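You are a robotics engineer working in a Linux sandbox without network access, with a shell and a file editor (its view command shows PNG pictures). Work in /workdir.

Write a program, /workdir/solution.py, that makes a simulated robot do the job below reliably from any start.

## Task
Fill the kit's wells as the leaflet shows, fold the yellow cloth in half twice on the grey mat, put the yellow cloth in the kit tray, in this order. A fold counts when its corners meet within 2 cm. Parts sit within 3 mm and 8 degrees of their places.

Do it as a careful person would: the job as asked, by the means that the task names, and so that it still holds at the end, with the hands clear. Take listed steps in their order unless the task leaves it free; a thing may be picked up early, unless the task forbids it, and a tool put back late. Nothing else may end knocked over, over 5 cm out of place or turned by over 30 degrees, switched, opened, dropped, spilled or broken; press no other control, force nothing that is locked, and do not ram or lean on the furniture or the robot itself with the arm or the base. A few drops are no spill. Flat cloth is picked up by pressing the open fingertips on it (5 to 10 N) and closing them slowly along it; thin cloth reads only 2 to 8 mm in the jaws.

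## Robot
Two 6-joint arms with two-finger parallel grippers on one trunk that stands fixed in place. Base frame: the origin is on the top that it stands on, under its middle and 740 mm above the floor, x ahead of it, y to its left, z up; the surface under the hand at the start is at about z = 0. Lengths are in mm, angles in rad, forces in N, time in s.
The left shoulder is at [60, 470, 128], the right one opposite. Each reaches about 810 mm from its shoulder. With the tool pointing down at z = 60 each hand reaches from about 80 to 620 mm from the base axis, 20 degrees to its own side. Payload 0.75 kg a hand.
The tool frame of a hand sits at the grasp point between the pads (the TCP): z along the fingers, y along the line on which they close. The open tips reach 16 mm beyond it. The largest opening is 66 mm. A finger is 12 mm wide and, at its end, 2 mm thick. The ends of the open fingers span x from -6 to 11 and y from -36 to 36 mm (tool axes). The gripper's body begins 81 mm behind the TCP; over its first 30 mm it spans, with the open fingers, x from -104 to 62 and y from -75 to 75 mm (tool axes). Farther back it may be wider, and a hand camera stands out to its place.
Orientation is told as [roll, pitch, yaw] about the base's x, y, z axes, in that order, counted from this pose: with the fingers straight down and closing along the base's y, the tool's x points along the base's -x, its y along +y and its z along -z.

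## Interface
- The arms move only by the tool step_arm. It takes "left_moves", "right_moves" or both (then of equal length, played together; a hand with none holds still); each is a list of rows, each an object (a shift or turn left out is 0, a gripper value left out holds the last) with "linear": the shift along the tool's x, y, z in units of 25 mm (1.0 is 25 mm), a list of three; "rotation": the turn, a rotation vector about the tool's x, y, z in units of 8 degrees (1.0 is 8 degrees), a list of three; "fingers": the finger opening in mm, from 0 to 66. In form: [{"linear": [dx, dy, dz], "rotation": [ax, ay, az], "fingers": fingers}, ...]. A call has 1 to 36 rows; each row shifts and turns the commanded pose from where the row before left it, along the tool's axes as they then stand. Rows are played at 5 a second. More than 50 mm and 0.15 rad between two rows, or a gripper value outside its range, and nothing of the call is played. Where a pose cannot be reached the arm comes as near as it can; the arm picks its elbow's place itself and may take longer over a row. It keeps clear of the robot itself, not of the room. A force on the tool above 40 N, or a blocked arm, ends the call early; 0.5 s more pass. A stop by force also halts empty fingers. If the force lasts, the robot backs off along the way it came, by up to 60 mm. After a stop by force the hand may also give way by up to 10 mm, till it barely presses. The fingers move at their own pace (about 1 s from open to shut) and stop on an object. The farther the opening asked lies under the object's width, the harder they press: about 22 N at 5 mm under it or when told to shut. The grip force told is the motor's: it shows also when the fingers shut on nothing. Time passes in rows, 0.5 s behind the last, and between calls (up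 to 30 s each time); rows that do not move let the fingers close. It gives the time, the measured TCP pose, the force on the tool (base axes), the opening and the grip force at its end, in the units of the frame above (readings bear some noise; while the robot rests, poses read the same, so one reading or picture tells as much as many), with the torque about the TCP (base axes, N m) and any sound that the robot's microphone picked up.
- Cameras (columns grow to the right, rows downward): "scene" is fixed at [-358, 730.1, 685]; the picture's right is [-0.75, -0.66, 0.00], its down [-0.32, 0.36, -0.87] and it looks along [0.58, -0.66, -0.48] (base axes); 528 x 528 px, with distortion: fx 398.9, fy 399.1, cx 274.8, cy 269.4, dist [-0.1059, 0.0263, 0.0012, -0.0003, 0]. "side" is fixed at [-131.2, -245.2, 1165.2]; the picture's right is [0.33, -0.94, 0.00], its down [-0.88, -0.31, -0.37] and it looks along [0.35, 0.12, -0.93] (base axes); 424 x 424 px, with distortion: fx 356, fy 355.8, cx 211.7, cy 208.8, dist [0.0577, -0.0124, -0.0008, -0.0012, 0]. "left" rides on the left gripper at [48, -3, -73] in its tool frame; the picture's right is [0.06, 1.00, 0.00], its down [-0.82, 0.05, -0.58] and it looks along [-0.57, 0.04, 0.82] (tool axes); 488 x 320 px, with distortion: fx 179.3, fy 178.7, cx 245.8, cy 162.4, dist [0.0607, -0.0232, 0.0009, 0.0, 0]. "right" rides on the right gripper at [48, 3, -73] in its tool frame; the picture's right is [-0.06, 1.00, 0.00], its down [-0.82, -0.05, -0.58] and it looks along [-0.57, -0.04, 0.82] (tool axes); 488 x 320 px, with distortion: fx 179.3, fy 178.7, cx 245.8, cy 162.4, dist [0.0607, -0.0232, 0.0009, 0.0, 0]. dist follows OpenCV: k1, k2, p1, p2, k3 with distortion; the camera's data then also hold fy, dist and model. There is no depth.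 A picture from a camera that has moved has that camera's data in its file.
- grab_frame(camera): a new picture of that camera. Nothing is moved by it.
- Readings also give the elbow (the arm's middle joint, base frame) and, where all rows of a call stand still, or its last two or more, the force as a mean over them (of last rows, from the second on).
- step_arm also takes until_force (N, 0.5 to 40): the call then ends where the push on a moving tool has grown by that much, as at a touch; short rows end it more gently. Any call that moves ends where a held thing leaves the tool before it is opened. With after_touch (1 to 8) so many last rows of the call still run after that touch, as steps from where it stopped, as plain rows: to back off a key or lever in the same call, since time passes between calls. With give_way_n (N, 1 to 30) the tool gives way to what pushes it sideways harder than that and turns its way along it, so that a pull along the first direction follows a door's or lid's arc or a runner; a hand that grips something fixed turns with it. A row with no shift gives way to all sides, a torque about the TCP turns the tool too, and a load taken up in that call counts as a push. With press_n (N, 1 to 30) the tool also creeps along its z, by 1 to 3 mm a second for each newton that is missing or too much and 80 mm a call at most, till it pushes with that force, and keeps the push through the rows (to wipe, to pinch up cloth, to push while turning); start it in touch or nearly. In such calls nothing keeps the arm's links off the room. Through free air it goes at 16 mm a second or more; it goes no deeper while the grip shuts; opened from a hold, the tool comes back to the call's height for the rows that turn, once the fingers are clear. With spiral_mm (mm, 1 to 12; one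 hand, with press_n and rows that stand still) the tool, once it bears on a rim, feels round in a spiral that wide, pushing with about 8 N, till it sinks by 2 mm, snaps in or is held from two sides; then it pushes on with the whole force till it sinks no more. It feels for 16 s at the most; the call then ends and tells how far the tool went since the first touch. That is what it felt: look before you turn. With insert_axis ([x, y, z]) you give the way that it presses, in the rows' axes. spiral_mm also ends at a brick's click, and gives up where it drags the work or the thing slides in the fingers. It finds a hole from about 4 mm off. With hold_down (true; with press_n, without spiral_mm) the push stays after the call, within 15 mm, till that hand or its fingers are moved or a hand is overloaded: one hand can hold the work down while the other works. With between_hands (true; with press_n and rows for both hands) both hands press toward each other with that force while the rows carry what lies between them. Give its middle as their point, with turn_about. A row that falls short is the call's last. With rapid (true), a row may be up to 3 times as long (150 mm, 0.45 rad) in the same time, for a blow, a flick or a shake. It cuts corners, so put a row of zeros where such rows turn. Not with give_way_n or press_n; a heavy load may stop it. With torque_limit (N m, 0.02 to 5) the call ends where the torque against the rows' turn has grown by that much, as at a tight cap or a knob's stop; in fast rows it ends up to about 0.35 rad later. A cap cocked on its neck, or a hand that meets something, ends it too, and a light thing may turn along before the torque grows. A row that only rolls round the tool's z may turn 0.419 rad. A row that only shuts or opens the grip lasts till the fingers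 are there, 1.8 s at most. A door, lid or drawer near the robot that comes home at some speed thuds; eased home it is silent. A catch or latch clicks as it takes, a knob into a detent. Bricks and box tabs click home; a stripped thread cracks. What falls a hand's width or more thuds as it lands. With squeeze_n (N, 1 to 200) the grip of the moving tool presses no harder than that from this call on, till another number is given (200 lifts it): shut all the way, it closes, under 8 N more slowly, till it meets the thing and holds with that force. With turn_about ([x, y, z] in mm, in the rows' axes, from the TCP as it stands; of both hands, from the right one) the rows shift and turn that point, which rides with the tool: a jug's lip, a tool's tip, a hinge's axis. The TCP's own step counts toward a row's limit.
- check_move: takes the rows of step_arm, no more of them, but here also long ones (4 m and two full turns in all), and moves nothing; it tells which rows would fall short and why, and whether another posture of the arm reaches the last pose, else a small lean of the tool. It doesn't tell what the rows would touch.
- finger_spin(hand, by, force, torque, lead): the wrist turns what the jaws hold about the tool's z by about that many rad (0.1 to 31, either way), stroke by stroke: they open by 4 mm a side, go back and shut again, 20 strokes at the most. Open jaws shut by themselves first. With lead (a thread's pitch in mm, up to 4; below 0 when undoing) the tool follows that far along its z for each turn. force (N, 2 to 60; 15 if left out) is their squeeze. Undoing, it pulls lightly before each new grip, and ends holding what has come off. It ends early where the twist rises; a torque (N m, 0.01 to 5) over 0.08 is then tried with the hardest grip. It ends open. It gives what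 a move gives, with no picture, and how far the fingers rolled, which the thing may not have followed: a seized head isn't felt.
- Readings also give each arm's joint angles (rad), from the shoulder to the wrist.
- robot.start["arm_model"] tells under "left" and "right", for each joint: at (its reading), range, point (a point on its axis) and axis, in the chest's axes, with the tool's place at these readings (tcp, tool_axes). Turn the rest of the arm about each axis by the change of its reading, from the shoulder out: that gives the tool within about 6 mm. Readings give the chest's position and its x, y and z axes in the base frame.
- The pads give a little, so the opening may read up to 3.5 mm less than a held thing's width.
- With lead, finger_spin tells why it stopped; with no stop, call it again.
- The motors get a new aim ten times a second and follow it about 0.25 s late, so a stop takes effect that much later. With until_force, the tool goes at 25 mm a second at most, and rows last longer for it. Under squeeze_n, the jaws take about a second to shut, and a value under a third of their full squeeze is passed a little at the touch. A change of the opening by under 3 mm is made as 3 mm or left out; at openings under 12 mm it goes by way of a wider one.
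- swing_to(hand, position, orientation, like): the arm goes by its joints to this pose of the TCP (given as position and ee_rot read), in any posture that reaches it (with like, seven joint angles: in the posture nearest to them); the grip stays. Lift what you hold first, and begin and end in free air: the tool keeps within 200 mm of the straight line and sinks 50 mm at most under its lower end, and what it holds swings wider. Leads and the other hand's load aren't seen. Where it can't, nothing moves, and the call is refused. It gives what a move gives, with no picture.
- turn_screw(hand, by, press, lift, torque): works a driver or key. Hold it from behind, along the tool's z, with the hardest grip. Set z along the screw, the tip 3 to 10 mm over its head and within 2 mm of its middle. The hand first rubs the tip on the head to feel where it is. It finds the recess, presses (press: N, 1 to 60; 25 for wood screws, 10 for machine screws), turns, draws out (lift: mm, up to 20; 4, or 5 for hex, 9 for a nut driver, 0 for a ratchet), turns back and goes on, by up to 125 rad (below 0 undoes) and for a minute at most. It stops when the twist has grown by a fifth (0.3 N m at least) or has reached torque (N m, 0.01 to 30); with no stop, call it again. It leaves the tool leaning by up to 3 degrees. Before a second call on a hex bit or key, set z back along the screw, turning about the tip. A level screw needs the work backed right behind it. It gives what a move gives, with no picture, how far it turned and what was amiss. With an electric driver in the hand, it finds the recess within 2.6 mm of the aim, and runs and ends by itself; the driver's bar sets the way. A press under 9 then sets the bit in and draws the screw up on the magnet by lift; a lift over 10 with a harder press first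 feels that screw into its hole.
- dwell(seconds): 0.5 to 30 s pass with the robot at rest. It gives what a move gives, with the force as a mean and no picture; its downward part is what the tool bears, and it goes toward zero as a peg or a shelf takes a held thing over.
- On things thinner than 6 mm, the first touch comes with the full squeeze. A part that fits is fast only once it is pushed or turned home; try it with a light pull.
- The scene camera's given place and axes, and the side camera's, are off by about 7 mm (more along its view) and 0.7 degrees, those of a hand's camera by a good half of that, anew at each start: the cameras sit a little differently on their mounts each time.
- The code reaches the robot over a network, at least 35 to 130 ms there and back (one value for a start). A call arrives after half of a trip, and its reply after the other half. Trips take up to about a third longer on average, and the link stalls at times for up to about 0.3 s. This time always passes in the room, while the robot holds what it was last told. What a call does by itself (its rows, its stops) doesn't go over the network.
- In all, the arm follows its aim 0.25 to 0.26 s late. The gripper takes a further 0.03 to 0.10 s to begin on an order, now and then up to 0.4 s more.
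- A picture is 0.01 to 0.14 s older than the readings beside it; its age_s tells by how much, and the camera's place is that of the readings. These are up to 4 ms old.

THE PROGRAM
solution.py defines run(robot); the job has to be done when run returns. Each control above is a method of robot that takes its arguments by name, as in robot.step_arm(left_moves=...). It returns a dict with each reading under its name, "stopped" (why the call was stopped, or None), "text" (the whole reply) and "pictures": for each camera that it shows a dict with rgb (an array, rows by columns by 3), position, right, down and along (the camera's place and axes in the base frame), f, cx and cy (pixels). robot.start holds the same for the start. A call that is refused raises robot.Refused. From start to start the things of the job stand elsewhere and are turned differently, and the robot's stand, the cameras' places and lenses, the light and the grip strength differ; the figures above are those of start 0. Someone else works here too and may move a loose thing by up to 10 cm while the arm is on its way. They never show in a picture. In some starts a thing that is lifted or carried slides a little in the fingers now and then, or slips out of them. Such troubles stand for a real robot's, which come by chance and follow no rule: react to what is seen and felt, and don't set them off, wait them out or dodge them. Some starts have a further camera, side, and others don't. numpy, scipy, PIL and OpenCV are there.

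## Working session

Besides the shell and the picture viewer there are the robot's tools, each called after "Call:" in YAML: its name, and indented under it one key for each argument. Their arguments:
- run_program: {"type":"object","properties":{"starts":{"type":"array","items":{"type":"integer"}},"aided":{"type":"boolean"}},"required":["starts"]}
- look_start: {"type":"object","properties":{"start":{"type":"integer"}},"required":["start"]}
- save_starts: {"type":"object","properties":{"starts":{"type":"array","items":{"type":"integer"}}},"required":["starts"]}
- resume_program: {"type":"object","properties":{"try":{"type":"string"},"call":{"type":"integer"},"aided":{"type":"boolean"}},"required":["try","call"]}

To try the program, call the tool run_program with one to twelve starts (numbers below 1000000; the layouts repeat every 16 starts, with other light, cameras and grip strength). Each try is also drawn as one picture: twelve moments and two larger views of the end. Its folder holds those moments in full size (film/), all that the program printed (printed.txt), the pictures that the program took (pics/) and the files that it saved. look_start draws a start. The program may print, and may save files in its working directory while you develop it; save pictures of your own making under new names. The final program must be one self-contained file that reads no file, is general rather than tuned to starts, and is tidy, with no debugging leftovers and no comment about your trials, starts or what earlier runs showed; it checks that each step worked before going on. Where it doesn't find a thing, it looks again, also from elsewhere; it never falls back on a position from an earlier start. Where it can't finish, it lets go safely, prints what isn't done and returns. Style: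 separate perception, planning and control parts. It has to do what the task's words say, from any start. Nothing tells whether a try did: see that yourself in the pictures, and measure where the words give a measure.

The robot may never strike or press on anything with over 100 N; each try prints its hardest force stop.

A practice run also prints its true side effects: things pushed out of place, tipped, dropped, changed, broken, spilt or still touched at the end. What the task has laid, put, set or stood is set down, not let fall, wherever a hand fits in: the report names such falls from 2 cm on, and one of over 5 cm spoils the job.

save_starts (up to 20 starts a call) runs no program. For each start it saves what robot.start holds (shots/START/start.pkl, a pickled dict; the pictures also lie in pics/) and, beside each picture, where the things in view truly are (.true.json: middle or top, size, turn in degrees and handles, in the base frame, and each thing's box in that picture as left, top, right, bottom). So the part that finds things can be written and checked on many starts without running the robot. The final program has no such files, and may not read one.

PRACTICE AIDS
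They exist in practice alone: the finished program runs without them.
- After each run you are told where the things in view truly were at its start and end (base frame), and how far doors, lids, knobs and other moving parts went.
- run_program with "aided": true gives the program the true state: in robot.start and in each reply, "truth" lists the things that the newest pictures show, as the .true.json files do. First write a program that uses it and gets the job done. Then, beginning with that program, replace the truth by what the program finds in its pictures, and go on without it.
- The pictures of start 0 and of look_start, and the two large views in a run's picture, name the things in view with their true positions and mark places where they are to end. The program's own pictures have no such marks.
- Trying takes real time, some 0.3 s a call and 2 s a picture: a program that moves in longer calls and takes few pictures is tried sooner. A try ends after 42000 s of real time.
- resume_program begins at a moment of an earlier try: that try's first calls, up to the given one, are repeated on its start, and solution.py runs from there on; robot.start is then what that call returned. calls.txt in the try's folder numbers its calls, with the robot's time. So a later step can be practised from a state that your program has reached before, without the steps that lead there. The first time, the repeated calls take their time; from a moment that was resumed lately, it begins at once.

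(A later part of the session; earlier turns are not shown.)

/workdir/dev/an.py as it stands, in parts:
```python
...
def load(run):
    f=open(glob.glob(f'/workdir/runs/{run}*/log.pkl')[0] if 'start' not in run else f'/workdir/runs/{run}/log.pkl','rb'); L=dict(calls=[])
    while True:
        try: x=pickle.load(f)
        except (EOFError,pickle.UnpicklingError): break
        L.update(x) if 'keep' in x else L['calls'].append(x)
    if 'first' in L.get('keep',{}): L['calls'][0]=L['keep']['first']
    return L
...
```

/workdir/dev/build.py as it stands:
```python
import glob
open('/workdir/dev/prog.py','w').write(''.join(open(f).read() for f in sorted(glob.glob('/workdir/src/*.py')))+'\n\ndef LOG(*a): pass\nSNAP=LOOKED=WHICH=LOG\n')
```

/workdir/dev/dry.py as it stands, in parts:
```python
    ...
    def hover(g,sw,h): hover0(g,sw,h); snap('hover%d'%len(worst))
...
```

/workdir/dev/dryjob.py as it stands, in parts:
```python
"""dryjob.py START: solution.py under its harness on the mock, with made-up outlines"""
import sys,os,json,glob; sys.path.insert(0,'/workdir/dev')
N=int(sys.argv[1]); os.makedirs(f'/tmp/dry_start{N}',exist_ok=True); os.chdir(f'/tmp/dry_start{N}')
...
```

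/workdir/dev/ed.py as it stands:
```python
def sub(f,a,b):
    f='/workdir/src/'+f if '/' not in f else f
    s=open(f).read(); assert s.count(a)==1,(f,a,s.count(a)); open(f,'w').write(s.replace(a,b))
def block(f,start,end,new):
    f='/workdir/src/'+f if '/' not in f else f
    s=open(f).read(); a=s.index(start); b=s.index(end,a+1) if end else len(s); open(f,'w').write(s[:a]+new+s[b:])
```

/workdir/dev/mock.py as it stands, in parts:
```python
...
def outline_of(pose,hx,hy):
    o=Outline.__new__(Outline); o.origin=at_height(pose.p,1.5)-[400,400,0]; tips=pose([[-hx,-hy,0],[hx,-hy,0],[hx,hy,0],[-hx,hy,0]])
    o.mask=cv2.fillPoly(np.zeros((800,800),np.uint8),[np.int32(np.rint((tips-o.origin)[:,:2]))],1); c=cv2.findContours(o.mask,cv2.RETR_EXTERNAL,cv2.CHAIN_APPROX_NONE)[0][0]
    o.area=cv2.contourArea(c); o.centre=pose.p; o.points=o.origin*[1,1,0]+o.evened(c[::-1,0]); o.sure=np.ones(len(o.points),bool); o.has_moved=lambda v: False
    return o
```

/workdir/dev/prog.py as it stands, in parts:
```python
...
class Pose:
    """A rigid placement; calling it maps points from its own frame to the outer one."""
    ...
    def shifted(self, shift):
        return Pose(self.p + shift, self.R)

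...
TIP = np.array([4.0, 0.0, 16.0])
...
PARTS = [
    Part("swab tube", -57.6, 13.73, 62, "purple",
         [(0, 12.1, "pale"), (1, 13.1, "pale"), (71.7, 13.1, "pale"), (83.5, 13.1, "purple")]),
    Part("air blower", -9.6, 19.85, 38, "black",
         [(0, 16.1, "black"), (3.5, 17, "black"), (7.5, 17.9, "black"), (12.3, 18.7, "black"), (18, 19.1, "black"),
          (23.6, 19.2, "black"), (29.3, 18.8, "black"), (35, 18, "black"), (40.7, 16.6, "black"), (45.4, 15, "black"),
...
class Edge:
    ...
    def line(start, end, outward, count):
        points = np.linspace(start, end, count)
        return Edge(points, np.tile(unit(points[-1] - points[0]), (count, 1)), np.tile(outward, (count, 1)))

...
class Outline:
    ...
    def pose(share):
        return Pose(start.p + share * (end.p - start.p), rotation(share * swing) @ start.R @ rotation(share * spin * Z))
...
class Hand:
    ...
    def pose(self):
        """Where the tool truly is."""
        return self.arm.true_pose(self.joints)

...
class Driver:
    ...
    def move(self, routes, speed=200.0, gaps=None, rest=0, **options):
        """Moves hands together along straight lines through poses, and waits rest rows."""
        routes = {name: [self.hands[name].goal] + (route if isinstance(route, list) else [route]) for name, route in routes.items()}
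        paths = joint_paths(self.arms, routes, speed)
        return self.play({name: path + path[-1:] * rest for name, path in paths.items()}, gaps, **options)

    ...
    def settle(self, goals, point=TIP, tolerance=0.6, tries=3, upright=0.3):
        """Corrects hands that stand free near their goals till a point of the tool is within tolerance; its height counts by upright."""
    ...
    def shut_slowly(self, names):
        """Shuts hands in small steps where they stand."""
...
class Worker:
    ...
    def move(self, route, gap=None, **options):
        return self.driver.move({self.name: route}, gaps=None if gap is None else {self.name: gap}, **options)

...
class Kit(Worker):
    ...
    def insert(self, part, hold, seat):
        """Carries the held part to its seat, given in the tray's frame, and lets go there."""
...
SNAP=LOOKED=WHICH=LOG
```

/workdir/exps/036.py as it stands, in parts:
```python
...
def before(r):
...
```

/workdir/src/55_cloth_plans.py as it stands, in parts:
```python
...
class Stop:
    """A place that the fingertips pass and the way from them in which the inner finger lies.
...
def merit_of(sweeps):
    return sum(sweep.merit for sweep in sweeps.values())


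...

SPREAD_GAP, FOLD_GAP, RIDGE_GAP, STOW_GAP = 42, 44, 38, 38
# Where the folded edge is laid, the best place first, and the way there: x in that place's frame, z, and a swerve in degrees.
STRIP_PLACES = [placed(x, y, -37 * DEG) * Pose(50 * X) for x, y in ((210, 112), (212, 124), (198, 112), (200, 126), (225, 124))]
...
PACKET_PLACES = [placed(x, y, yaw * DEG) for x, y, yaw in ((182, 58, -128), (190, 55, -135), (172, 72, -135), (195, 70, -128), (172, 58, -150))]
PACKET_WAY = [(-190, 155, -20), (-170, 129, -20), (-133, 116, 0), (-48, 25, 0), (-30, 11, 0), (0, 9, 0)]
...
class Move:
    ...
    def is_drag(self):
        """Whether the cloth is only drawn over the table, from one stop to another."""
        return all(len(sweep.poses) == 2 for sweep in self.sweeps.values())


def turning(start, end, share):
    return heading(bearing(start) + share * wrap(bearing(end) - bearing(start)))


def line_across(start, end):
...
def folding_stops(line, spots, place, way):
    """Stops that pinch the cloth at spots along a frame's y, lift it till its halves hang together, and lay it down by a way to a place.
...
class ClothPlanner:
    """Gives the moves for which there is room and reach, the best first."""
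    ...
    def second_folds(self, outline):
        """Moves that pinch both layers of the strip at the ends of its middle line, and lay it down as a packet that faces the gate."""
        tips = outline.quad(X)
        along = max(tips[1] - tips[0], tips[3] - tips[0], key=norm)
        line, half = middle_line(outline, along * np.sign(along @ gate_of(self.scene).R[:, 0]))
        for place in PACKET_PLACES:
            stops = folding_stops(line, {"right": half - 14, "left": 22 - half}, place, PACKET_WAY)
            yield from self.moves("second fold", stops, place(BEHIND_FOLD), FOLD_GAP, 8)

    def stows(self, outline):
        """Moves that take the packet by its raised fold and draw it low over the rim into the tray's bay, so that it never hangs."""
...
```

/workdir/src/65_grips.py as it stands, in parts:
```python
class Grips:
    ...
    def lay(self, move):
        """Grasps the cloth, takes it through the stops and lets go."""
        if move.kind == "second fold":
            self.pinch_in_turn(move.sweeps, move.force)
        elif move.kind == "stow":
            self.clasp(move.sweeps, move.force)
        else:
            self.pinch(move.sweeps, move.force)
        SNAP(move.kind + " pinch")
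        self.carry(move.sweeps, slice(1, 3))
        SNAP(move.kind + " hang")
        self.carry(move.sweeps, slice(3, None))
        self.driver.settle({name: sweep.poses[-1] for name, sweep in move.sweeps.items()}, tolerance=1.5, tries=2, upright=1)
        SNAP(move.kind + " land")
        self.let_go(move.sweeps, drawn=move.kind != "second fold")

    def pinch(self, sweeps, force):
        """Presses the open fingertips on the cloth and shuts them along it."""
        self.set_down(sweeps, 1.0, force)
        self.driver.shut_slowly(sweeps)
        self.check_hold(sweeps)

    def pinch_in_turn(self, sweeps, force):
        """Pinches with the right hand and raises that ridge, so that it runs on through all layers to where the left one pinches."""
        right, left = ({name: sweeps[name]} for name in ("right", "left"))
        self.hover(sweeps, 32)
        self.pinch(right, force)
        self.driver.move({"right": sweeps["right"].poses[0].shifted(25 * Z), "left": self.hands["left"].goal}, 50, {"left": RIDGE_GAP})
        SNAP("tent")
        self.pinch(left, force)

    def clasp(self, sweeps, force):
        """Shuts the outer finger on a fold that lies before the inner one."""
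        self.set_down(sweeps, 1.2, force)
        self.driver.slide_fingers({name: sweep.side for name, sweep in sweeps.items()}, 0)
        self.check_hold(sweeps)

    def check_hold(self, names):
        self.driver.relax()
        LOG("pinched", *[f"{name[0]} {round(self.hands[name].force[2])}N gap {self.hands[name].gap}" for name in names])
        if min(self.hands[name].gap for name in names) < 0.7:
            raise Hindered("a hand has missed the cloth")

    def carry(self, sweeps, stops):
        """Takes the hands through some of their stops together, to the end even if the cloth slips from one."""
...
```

```bash
cd /workdir && mkdir -p old/037 && cp src/*.py old/037/
python3 - <<'E'
import sys; sys.path.insert(0,'/workdir/dev')
from ed import *
sub('55_cloth_plans.py','SPREAD_GAP, FOLD_GAP, RIDGE_GAP, STOW_GAP = 42, 44, 38, 38','SPREAD_GAP, FOLD_GAP, ARCH_GAP, STOW_GAP = 42, 44, 62, 38\nARCH_DRAW, ARCH_HEIGHTS = 45, {"right": 22, "left": 9}')
sub('55_cloth_plans.py','''        for place in PACKET_PLACES:
            stops = folding_stops(line, {"right": half - 14, "left": 22 - half}, place, PACKET_WAY)
''','''        for place in PACKET_PLACES:
            stops = folding_stops(line * Pose(ARCH_DRAW * Y), {"right": half - 14, "left": 18 - half}, place, PACKET_WAY)
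            for name, (first, *_) in stops.items():
                stops[name][:1] = [Stop(first.point + shift, first.inner, level=True) for shift in (-ARCH_DRAW * line.R[:, 1], ARCH_HEIGHTS[name] * Z)]
''')
block('65_grips.py','    def pinch_in_turn','    def clasp','''    def pinch_in_turn(self, sweeps, force):
        """Pinches the closed edge and draws it on, so that the table's drag arches both layers up to the open edge, and shuts on them there."""
        right, left = sweeps["right"], sweeps["left"]
        self.hover(sweeps, 45)
        self.pinch({"right": right}, force)
        raised = right.poses[0].shifted(ARCH_HEIGHTS["right"] * Z)
        self.driver.move({"right": [raised, right.poses[1]], "left": [self.hands["left"].goal, left.poses[1].shifted(40 * Z)]}, 40, {"left": ARCH_GAP})
        SNAP("tent")
        self.driver.move({"left": left.poses[1]}, speed=50)
        self.driver.settle({"left": left.poses[1]}, tolerance=1.5, tries=2, upright=1)
        SNAP("tent down")
        self.driver.shut_slowly(["left"])
        self.check_hold(sweeps)

''')
sub('65_grips.py','''        self.carry(move.sweeps, slice(1, 3))
        SNAP(move.kind + " hang")
        self.carry(move.sweeps, slice(3, None))
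''','''        self.carry(move.sweeps, slice(1, -5))
        SNAP(move.kind + " hang")
        self.carry(move.sweeps, slice(-5, None))
''')
E
cat dev/ed.py; cat dev/dry.py; sed -n 1,60p dev/dryjob.py; cat dev/mock.py
```

```text
def sub(f,a,b):
    f='/workdir/src/'+f if '/' not in f else f
    s=open(f).read(); assert s.count(a)==1,(f,a,s.count(a)); open(f,'w').write(s.replace(a,b))
def block(f,start,end,new):
    f='/workdir/src/'+f if '/' not in f else f
    s=open(f).read(); a=s.index(start); b=s.index(end,a+1) if end else len(s); open(f,'w').write(s[:a]+new+s[b:])
"""dry.py LAYOUT..: the cloth's whole course with made-up outlines, on the kinematic mock"""
import sys; sys.path.insert(0,'/workdir/dev')
from mock import *
import time
np.set_printoptions(precision=1,suppress=True,linewidth=200)
P.LOG=lambda *a: a[0] in ('touch','pinched','landed','slid','PULL') or print('   ',*[str(x).replace('array','') for x in a])
S=pickle.load(open('/workdir/dev/scenes.pkl','rb'))
for k in map(int,sys.argv[1:]):
    arms,sc=S[k]; sc.parts={p:sc.tray*p.well for p in PARTS}; sc.seated=list(PARTS); m=Mock(pickle.load(open(f'/workdir/shots/{k}/start.pkl','rb'))); d=Driver(m); t=time.time()
    for n,h in d.hands.items(): h.arm=d.arms[n]=arms[n]
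    d.move(PARKS); c=Cloth(d,sc,None); sq=c.planner.square; flat=outline_of(sq*Pose([-25,-20,0])*placed(0,0,.3),148,148)
    strip=outline_of(STRIP_PLACES[0]*Pose(-54*X),74,148); packet=outline_of(PACKET_PLACES[0]*Pose(-60*X),72,74)
    nxt=[outline_of(sq*Pose([-75,-70,0]),70,70),outline_of(sq*Pose([0,50,0]),140,110),outline_of(sq*Pose([-15,0,0]),125,148),outline_of(sq*Pose([-15,30,0]),130,148),flat,
         strip,outline_of(PACKET_PLACES[0]*Pose(-60*X),90,74),outline_of(sq*placed(0,0,.8),180,70),flat,outline_of(STRIP_PLACES[0]*Pose([-154,150,0]),74,148),strip,packet,outline_of(sc.tray*Pose(-32*X),74,74)]
    c.outline=nxt[0]
    def look(spot):
        name="right" if spot[1] < -100 else "left"; c.grips.park(OTHER[name])
        for pose in cloth_lookouts(d.arms[name],spot,(150,90,70)[c.folds]): d.swing(sc,name,pose,66)
        c.outline=nxt.pop(0)
    c.look=look; worst={}
    def snap(tag):
        worst[tag]=round(float(room_beside(d.hands['left'].surfaces,d.hands['right'].surfaces,40)),1)
    P.SNAP=snap; hover0=Grips.hover
    def hover(g,sw,h): hover0(g,sw,h); snap('hover%d'%len(worst))
    Grips.hover=hover
    c.fold_twice(); c.stow(); d.retire(); Grips.hover=hover0; print(k,len(nxt),m.t,time.time()-t,{a:b for a,b in worst.items() if b<40})
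"""dryjob.py START: solution.py under its harness on the mock, with made-up outlines"""
import sys,os,json,glob; sys.path.insert(0,'/workdir/dev')
N=int(sys.argv[1]); os.makedirs(f'/tmp/dry_start{N}',exist_ok=True); os.chdir(f'/tmp/dry_start{N}')
from mock import *
k=N%16; arms,sc=pickle.load(open('/workdir/dev/scenes.pkl','rb'))[2]; sc.parts={p:sc.tray*p.well for p in PARTS}; sc.seated=list(PARTS)
start=pickle.load(open(f'/workdir/shots/2/start.pkl','rb'))
start['truth']=[t for f in glob.glob(f'/workdir/shots/2/pics/*.true.json') for t in (lambda j: j if isinstance(j,list) else j.get('things',j.get('truth')))(json.load(open(f)))]
sq=ClothPlanner(arms,sc).square; flat=outline_of(sq*Pose([-25,-20,0])*placed(0,0,.3),148,148)
strip=outline_of(STRIP_PLACES[0]*Pose(-54*X),74,148); packet=outline_of(PACKET_PLACES[0]*Pose(-60*X),72,74)
heap=outline_of(sq*Pose([-75,-70,0]),70,70); after=dict(pull=flat,hang=outline_of(sq*placed(0,0,.8),180,70),stow=outline_of(sc.tray*Pose(-32*X),74,74)); after.update({'first fold':strip,'second fold':packet})
def survey(d):
    for n,h in d.hands.items(): h.arm=d.arms[n]=arms[n]
    d.move(PARKS); return sc,heap
last=[heap]; make0=Cloth.make
def make(c,m): make0(c,m); last[0]=after.get(m.kind,flat)
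Cloth.make=make; P.survey=survey; Kit.fill=Kit.check_tray=lambda k: None; P.Outline=lambda *a: copy.copy(last[0])
g={}; exec(open('/workdir/solution.py').read(),g); g['run'](Mock(start))
print(''.join(l[:170].rstrip()+'\n' for l in open('log.txt') if not any(w in l for w in ('touch','PULL','pinched'))))
"""kinematic stand-in for the robot, to find exceptions without a sim"""
import sys,pickle,copy; sys.path.insert(0,'/workdir/dev')
import numpy as np
import prog as P
from prog import *
class Mock:
    class Refused(Exception): pass
    def __init__(s,start):
        s.start=start; s.t=0; s.pose={}; s.gap={}; s.mount={}
        for n in ('left','right'):
            r,p,y=start[n+'_ee_rot']; s.pose[n]=tool_pose(start[n+'_position'],y,p,r); s.gap[n]=66.; s.mount[n]=s.pose[n].inverse()*View(start['pictures'][n]).read_pose
    def reply(s):
        d=dict(time=s.t,stopped=None,text='')
        for n,p in s.pose.items():
            d.update({n+'_position':p.p.tolist(),n+'_ee_rot':Rotation.from_matrix(p.R@POINTING_DOWN).as_euler('xyz').tolist(),n+'_finger_gap':max(s.gap[n],5.),n+'_wrist_force':[0,0,0],n+'_gripper_force':30*(s.gap[n]<5)})
        return d
    def step_arm(s,**kw):
        for n in s.pose:
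            rows=kw.get(n+'_moves',[]); assert len(rows)<=36
            for row in rows:
                l,a=np.array(row.get('linear',[0,0,0.]))*25,np.array(row.get('rotation',[0,0,0.]))*8*DEG; assert norm(l)<=50 and norm(a)<=.15
                s.pose[n]=s.pose[n]*Pose(l,rotation(a)); s.gap[n]=row.get('fingers',s.gap[n])
        s.t+=.5+.2*max(len(kw.get(n+'_moves',[])) for n in s.pose); return s.reply()
    def swing_to(s,hand,position,orientation): s.pose[hand]=tool_pose(position,*orientation[::-1]); return s.reply()
    def dwell(s,seconds): return s.reply()
    def grab_frame(s,camera):
        pic=dict(s.start['pictures'][camera])
        if camera in s.pose:
            c=s.pose[camera]*s.mount[camera]; pic.update(position=c.p.tolist(),right=c.R[:,0].tolist(),down=c.R[:,1].tolist(),along=c.R[:,2].tolist())
        return dict(s.reply(),pictures={camera:pic})
def outline_of(pose,hx,hy):
    o=Outline.__new__(Outline); o.origin=at_height(pose.p,1.5)-[400,400,0]; tips=pose([[-hx,-hy,0],[hx,-hy,0],[hx,hy,0],[-hx,hy,0]])
    o.mask=cv2.fillPoly(np.zeros((800,800),np.uint8),[np.int32(np.rint((tips-o.origin)[:,:2]))],1); c=cv2.findContours(o.mask,cv2.RETR_EXTERNAL,cv2.CHAIN_APPROX_NONE)[0][0]
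    o.area=cv2.contourArea(c); o.centre=pose.p; o.points=o.origin*[1,1,0]+o.evened(c[::-1,0]); o.sure=np.ones(len(o.points),bool); o.has_moved=lambda v: False
    return o
```

```bash
cd /workdir && python3 - <<'E'
import sys; sys.path.insert(0,'/workdir/dev')
from ed import *
sub('65_grips.py','''        self.carry(move.sweeps, slice(1, -5))
        SNAP(move.kind + " hang")
        self.carry(move.sweeps, slice(-5, None))
''','''        self.carry(move.sweeps, slice(1, move.summit + 1))
        SNAP(move.kind + " hang")
        self.carry(move.sweeps, slice(move.summit + 1, None))
''')
sub('55_cloth_plans.py','''        return all(len(sweep.poses) == 2 for sweep in self.sweeps.values())
''','''        return all(len(sweep.poses) == 2 for sweep in self.sweeps.values())

    @property
    def summit(self):
        """The number of the highest stop, at which the cloth is left a moment to come to rest."""
        return int(np.argmax([pose(TIP)[2] for pose in next(iter(self.sweeps.values())).poses]))
''')
E
python3 dev/build.py && cat > /tmp/t1.py <<'E'
import sys; sys.path.insert(0,'/workdir/dev')
from mock import *
import time
np.set_printoptions(precision=0,suppress=True,linewidth=200)
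S=pickle.load(open('/workdir/dev/scenes.pkl','rb'))
for k in sorted(S):
    arms,sc=S[k]; sc.parts={p:sc.tray*p.well for p in PARTS}; sc.seated=list(PARTS); pl=ClothPlanner(arms,sc); t=time.time()
    for place in STRIP_PLACES[:2]:
        strip=outline_of(place*Pose(-58*X),74,148)
        m=next(pl.second_folds(strip),None)
        print(k,sc.leaflet.p,place.p,m and (round(merit_of(m.sweeps)),m.summit,{n:[np.round(p.R[:,2]*100) for p in s.poses[:3]]+[s.poses[1](TIP),s.poses[-1](TIP)] for n,s in m.sweeps.items()}),round(time.time()-t))
E
python3 /tmp/t1.py | sed 's/array//g' | cut -c1-330
```

```text
0 [525. -66.   0.] [250.  82.   0.] (-80, 3, {'left': [([   0.,    0., -100.]), ([   0.,    0., -100.]), ([   0.,    0., -100.]), ([195., 123.,   9.]), ([139.,  92.,   9.])], 'right': [([-29.,  22., -93.]), ([-29.,  22., -93.]), ([-17.,  52., -84.]), ([287.,  54.,  22.]), ([228.,  22.,   9.])]}) 1
0 [525. -66.   0.] [252.  94.   0.] (-84, 3, {'left': [([   0.,    0., -100.]), ([   0.,    0., -100.]), ([   0.,    0., -100.]), ([197., 135.,   9.]), ([139.,  92.,   9.])], 'right': [([-29.,  22., -93.]), ([-29.,  22., -93.]), ([-17.,  52., -84.]), ([289.,  66.,  22.]), ([228.,  22.,   9.])]}) 2
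1 [527. -74.   0.] [250.  82.   0.] (-81, 3, {'left': [([   0.,    0., -100.]), ([   0.,    0., -100.]), ([   0.,    0., -100.]), ([195., 123.,   9.]), ([139.,  92.,   9.])], 'right': [([-37.,  28., -88.]), ([-37.,  28., -88.]), ([-17.,  52., -84.]), ([287.,  54.,  22.]), ([228.,  22.,   9.])]}) 1
1 [527. -74.   0.] [252.  94.   0.] (-83, 3, {'left': [([   0.,    0., -100.]), ([   0.,    0., -100.]), ([   0.,    0., -100.]), ([197., 135.,   9.]), ([139.,  92.,   9.])], 'right': [([-37.,  28., -88.]), ([-37.,  28., -88.]), ([-17.,  52., -84.]), ([289.,  66.,  22.]), ([228.,  22.,   9.])]}) 2
2 [497.  30.   0.] [250.  82.   0.] (-94, 3, {'left': [([ 10.,  -7., -99.]), ([ 10.,  -7., -99.]), ([ 10.,  -7., -99.]), ([195., 123.,   9.]), ([139.,  92.,   9.])], 'right': [([-19.,  15., -97.]), ([-19.,  15., -97.]), ([-17.,  52., -84.]), ([287.,  54.,  22.]), ([228.,  22.,   9.])]}) 1
2 [497.  30.   0.] [252.  94.   0.] (-100, 3, {'left': [([ 10.,  -7., -99.]), ([ 10.,  -7., -99.]), ([ 10.,  -7., -99.]), ([197., 135.,   9.]), ([139.,  92.,   9.])], 'right': [([-29.,  22., -93.]), ([-19.,  15., -97.]), ([-17.,  52., -84.]), ([289.,  66.,  22.]), ([228.,  22.,   9.])]}) 2
3 [ 528. -100.    0.] [250.  82.   0.] (-82, 3, {'left': [([   0.,    0., -100.]), ([   0.,    0., -100.]), ([   0.,    0., -100.]), ([195., 123.,   9.]), ([139.,  92.,   9.])], 'right': [([-29.,  22., -93.]), ([-29.,  22., -93.]), ([-17.,  52., -84.]), ([287.,  54.,  22.]), ([228.,  22.,   9.])]}) 1
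3 [ 528. -100.    0.] [252.  94.   0.] (-85, 3, {'left': [([   0.,    0., -100.]), ([   0.,    0., -100.]), ([   0.,    0., -100.]), ([197., 135.,   9.]), ([139.,  92.,   9.])], 'right': [([-37.,  28., -88.]), ([-37.,  28., -88.]), ([-17.,  52., -84.]), ([289.,  66.,  22.]), ([228.,  22.,   9.])]}) 2
4 [ 504. -135.    0.] [250.  82.   0.] (-88, 3, {'left': [([   0.,    0., -100.]), ([   0.,    0., -100.]), ([   0.,    0., -100.]), ([195., 123.,   9.]), ([139.,  92.,   9.])], 'right': [([-29.,  22., -93.]), ([-29.,  22., -93.]), ([-17.,  52., -84.]), ([287.,  54.,  22.]), ([228.,  22.,   9.])]}) 1
4 [ 504. -135.    0.] [252.  94.   0.] (-92, 3, {'left': [([   0.,    0., -100.]), ([   0.,    0., -100.]), ([   0.,    0., -100.]), ([197., 135.,   9.]), ([139.,  92.,   9.])], 'right': [([-29.,  22., -93.]), ([-29.,  22., -93.]), ([-17.,  52., -84.]), ([289.,  66.,  22.]), ([228.,  22.,   9.])]}) 2
5 [ 527. -130.    0.] [250.  82.   0.] (-85, 3, {'left': [([   0.,    0., -100.]), ([   0.,    0., -100.]), ([   0.,    0., -100.]), ([195., 123.,   9.]), ([139.,  92.,   9.])], 'right': [([-29.,  22., -93.]), ([-29.,  22., -93.]), ([-17.,  52., -84.]), ([287.,  54.,  22.]), ([228.,  22.,   9.])]}) 1
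5 [ 527. -130.    0.] [252.  94.   0.] (-88, 3, {'left': [([   0.,    0., -100.]), ([   0.,    0., -100.]), ([   0.,    0., -100.]), ([197., 135.,   9.]), ([139.,  92.,   9.])], 'right': [([-37.,  28., -88.]), ([-37.,  28., -88.]), ([-17.,  52., -84.]), ([289.,  66.,  22.]), ([228.,  22.,   9.])]}) 2
6 [525. -69.   0.] [250.  82.   0.] (-83, 3, {'left': [([   0.,    0., -100.]), ([   0.,    0., -100.]), ([   0.,    0., -100.]), ([195., 123.,   9.]), ([139.,  92.,   9.])], 'right': [([-29.,  22., -93.]), ([-29.,  22., -93.]), ([-17.,  52., -84.]), ([287.,  54.,  22.]), ([228.,  22.,   9.])]}) 1
6 [525. -69.   0.] [252.  94.   0.] (-86, 3, {'left': [([   0.,    0., -100.]), ([   0.,    0., -100.]), ([   0.,    0., -100.]), ([197., 135.,   9.]), ([139.,  92.,   9.])], 'right': [([-29.,  22., -93.]), ([-29.,  22., -93.]), ([-17.,  52., -84.]), ([289.,  66.,  22.]), ([228.,  22.,   9.])]}) 2
7 [533. -90.   0.] [250.  82.   0.] (-83, 3, {'left': [([   0.,    0., -100.]), ([   0.,    0., -100.]), ([   0.,    0., -100.]), ([195., 123.,   9.]), ([139.,  92.,   9.])], 'right': [([-29.,  22., -93.]), ([-29.,  22., -93.]), ([-17.,  52., -84.]), ([287.,  54.,  22.]), ([228.,  22.,   9.])]}) 1
7 [533. -90.   0.] [252.  94.   0.] (-86, 3, {'left': [([   0.,    0., -100.]), ([   0.,    0., -100.]), ([   0.,    0., -100.]), ([197., 135.,   9.]), ([139.,  92.,   9.])], 'right': [([-37.,  28., -88.]), ([-37.,  28., -88.]), ([-17.,  52., -84.]), ([289.,  66.,  22.]), ([228.,  22.,   9.])]}) 2
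8 [475. -70.   0.] [250.  82.   0.] (-105, 3, {'right': [([-29.,  22., -93.]), ([-29.,  22., -93.]), ([-17.,  52., -84.]), ([287.,  54.,  22.]), ([228.,  22.,   9.])], 'left': [([ 29., -22., -93.]), ([ 29., -22., -93.]), ([ 29., -22., -93.]), ([195., 123.,   9.]), ([139.,  92.,   9.])]}) 1
8 [475. -70.   0.] [252.  94.   0.] (-110, 3, {'right': [([-29.,  22., -93.]), ([-29.,  22., -93.]), ([-17.,  52., -84.]), ([289.,  66.,  22.]), ([228.,  22.,   9.])], 'left': [([ 29., -22., -93.]), ([ 29., -22., -93.]), ([ 29., -22., -93.]), ([197., 135.,   9.]), ([139.,  92.,   9.])]}) 2
9 [506. -96.   0.] [250.  82.   0.] (-100, 3, {'right': [([-19.,  15., -97.]), ([-19.,  15., -97.]), ([  0.,  39., -92.]), ([287.,  54.,  22.]), ([228.,  22.,   9.])], 'left': [([ 19., -15., -97.]), ([ 19., -15., -97.]), ([ 29., -22., -93.]), ([195., 123.,   9.]), ([139.,  92.,   9.])]}) 1
9 [506. -96.   0.] [252.  94.   0.] (-109, 3, {'right': [([-29.,  22., -93.]), ([-19.,  15., -97.]), ([  0.,  39., -92.]), ([289.,  66.,  22.]), ([228.,  22.,   9.])], 'left': [([ 19., -15., -97.]), ([ 19., -15., -97.]), ([ 29., -22., -93.]), ([197., 135.,   9.]), ([139.,  92.,   9.])]}) 2
10 [536. -86.   0.] [250.  82.   0.] (-82, 3, {'left': [([   0.,    0., -100.]), ([   0.,    0., -100.]), ([   0.,    0., -100.]), ([195., 123.,   9.]), ([139.,  92.,   9.])], 'right': [([-29.,  22., -93.]), ([-29.,  22., -93.]), ([-17.,  52., -84.]), ([287.,  54.,  22.]), ([228.,  22.,   9.])]}) 1
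10 [536. -86.   0.] [252.  94.   0.] (-84, 3, {'left': [([   0.,    0., -100.]), ([   0.,    0., -100.]), ([   0.,    0., -100.]), ([197., 135.,   9.]), ([139.,  92.,   9.])], 'right': [([-37.,  28., -88.]), ([-37.,  28., -88.]), ([-17.,  52., -84.]), ([289.,  66.,  22.]), ([228.,  22.,   9.])]}) 2
11 [527. -72.   0.] [250.  82.   0.] (-85, 3, {'left': [([   0.,    0., -100.]), ([   0.,    0., -100.]), ([   0.,    0., -100.]), ([195., 123.,   9.]), ([139.,  92.,   9.])], 'right': [([-37.,  28., -88.]), ([-37.,  28., -88.]), ([-17.,  52., -84.]), ([287.,  54.,  22.]), ([228.,  22.,   9.])]}) 1
11 [527. -72.   0.] [252.  94.   0.] (-87, 3, {'left': [([   0.,    0., -100.]), ([   0.,    0., -100.]), ([   0.,    0., -100.]), ([197., 135.,   9.]), ([139.,  92.,   9.])], 'right': [([-37.,  28., -88.]), ([-37.,  28., -88.]), ([-17.,  52., -84.]), ([289.,  66.,  22.]), ([228.,  22.,   9.])]}) 2
13 [514. -86.   0.] [250.  82.   0.] (-82, 3, {'left': [([   0.,    0., -100.]), ([   0.,    0., -100.]), ([   0.,    0., -100.]), ([195., 123.,   9.]), ([139.,  92.,   9.])], 'right': [([-29.,  22., -93.]), ([-29.,  22., -93.]), ([-17.,  52., -84.]), ([287.,  54.,  22.]), ([228.,  22.,   9.])]}) 1
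13 [514. -86.   0.] [252.  94.   0.] (-86, 3, {'left': [([   0.,    0., -100.]), ([   0.,    0., -100.]), ([   0.,    0., -100.]), ([197., 135.,   9.]), ([139.,  92.,   9.])], 'right': [([-29.,  22., -93.]), ([-29.,  22., -93.]), ([-17.,  52., -84.]), ([289.,  66.,  22.]), ([228.,  22.,   9.])]}) 2
14 [518. -38.   0.] [250.  82.   0.] (-94, 3, {'left': [([   0.,    0., -100.]), ([   0.,    0., -100.]), ([   0.,    0., -100.]), ([195., 123.,   9.]), ([139.,  92.,   9.])], 'right': [([-37.,  28., -88.]), ([-37.,  28., -88.]), ([-17.,  52., -84.]), ([287.,  54.,  22.]), ([228.,  22.,   9.])]}) 1
14 [518. -38.   0.] [252.  94.   0.] (-97, 3, {'left': [([   0.,    0., -100.]), ([   0.,    0., -100.]), ([   0.,    0., -100.]), ([197., 135.,   9.]), ([139.,  92.,   9.])], 'right': [([-37.,  28., -88.]), ([-37.,  28., -88.]), ([-17.,  52., -84.]), ([289.,  66.,  22.]), ([228.,  22.,   9.])]}) 2
15 [ 533. -118.    0.] [250.  82.   0.] (-82, 3, {'left': [([   0.,    0., -100.]), ([   0.,    0., -100.]), ([   0.,    0., -100.]), ([195., 123.,   9.]), ([139.,  92.,   9.])], 'right': [([-37.,  28., -88.]), ([-37.,  28., -88.]), ([-17.,  52., -84.]), ([287.,  54.,  22.]), ([228.,  22.,   9.])]}) 1
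15 [ 533. -118.    0.] [252.  94.   0.] (-83, 3, {'left': [([   0.,    0., -100.]), ([   0.,    0., -100.]), ([   0.,    0., -100.]), ([197., 135.,   9.]), ([139.,  92.,   9.])], 'right': [([-37.,  28., -88.]), ([-37.,  28., -88.]), ([-17.,  52., -84.]), ([289.,  66.,  22.]), ([228.,  22.,   9.])]}) 2
```

```bash
cd /workdir && ls exps | tail -5 && wc -l src/*.py && cat dev/job.py
```

```text
033.py
034.py
035.py
036.py
037.py
   247 src/10_geometry.py
    55 src/20_parts.py
   222 src/30_views.py
   196 src/35_scene.py
   133 src/40_find_parts.py
   156 src/45_find_cloth.py
   225 src/50_paths.py
   410 src/55_cloth_plans.py
   267 src/60_control.py
   125 src/65_grips.py
    49 src/80_job.py
   168 src/82_kit.py
   102 src/84_cloth.py
  2355 total
"""the whole job under the harness: logs the truth beside what the program sees"""
import os,re
from harness import *
from prog import *
START=int(re.search(r'start(\d+)',os.getcwd()).group(1)) if 'start' in os.getcwd() else 0
def ints(a): return np.round(a).astype(int).tolist()
class TimeUp(BaseException): pass
def apart(r):
    C=r.corners(); return np.sort(norm(C[:,None]-C)[np.triu_indices(4,1)])
def hooks(r,cap=1e9,after=None):
    """after(r,cloth) runs after each look"""
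    r.keep.update(looks=[],snaps=[]); survey0=P.survey; make0=P.Cloth.make; r.move=r.made=None
    def survey(d):
        scene,o=survey0(d); tc=r.truth['kit tray']['centre']; r.off=scene.tray*placed(tc[0],tc[1],0).inverse(); r.d=d
        r.keep.update(arms=d.arms,scene=scene,off=r.off); return scene,o
    def make(c,move): r.move=move; make0(c,move); r.made=move
    def which(c):
        dist=norm((r.off(r.corners())-c.tip)[:,:2]); return f'c{dist.argmin()}@{dist.min():.0f} m{c.merit:.2f}'
    def looked(c,n):
        idx=[i for i,x in enumerate(r.calls) if x['name']=='grab_frame'][-n]; C=r.off(r.corners()); t=r.truth['yellow cloth']; s,sk,st=c.outline.shape()
        m=r.made; r.made=None; kind=m.kind if m else 'none'; r.keep['looks'].append((kind,idx,len(r.calls)))
        seen=('| seen',round(c.outline.area/900),ints(s),round(sk/DEG,1),round(st,1),'ok' if c.outline.has_folds(c.folds) else 'not')
        if kind in ('first fold','second fold','stow'):
            end,way=(np.mean([s.poses[i](TIP) for s in m.sweeps.values()],0) for i in (-1,-2)); laid=placed(*end[:2],bearing(end-way))
            r.say('RESULT',kind,'pairs',ints(apart(r)),'C',ints(laid.inverse()(C)),t['top_z'],*seen)
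        else: r.say('LOOK',kind,n,ints(C),ints(apart(r)),t['lies_open'],t['top_z'],*seen)
        if after: after(r,c,kind)
        if r.time>cap and c.folds==0: raise TimeUp
    def snap(tag):
        if not tag.startswith(('second','tent')): return
        n0=len(r.calls); [r.d.look(n) for n in ('left','scene')]; r.keep['snaps'].append((tag,n0,len(r.calls)))
        sw=r.move.sweeps; a,b=(sw[n].poses[0 if tag.endswith(('tent','pinch')) else -1](TIP) for n in ('left','right')); f=line_across(a,b)[0]
        r.say(tag,ints(f.inverse()(r.off(r.corners()))),[ints(f.inverse()(h.pose(TIP))) for h in r.d.hands.values()],[h.gap for h in r.d.hands.values()])
    P.survey,P.Cloth.make,P.WHICH,P.LOOKED,P.SNAP=survey,make,which,looked,snap
def job(cap=1e9,after=None,before=None):
    def body(r):
        hooks(r,cap,after)
        if before: before(r)
        P.print=lambda *a: (r.say('PRINT',*a),print(*a))
        try: P.run(r)
        except TimeUp: r.say('time up')
    return harnessed(body)
```

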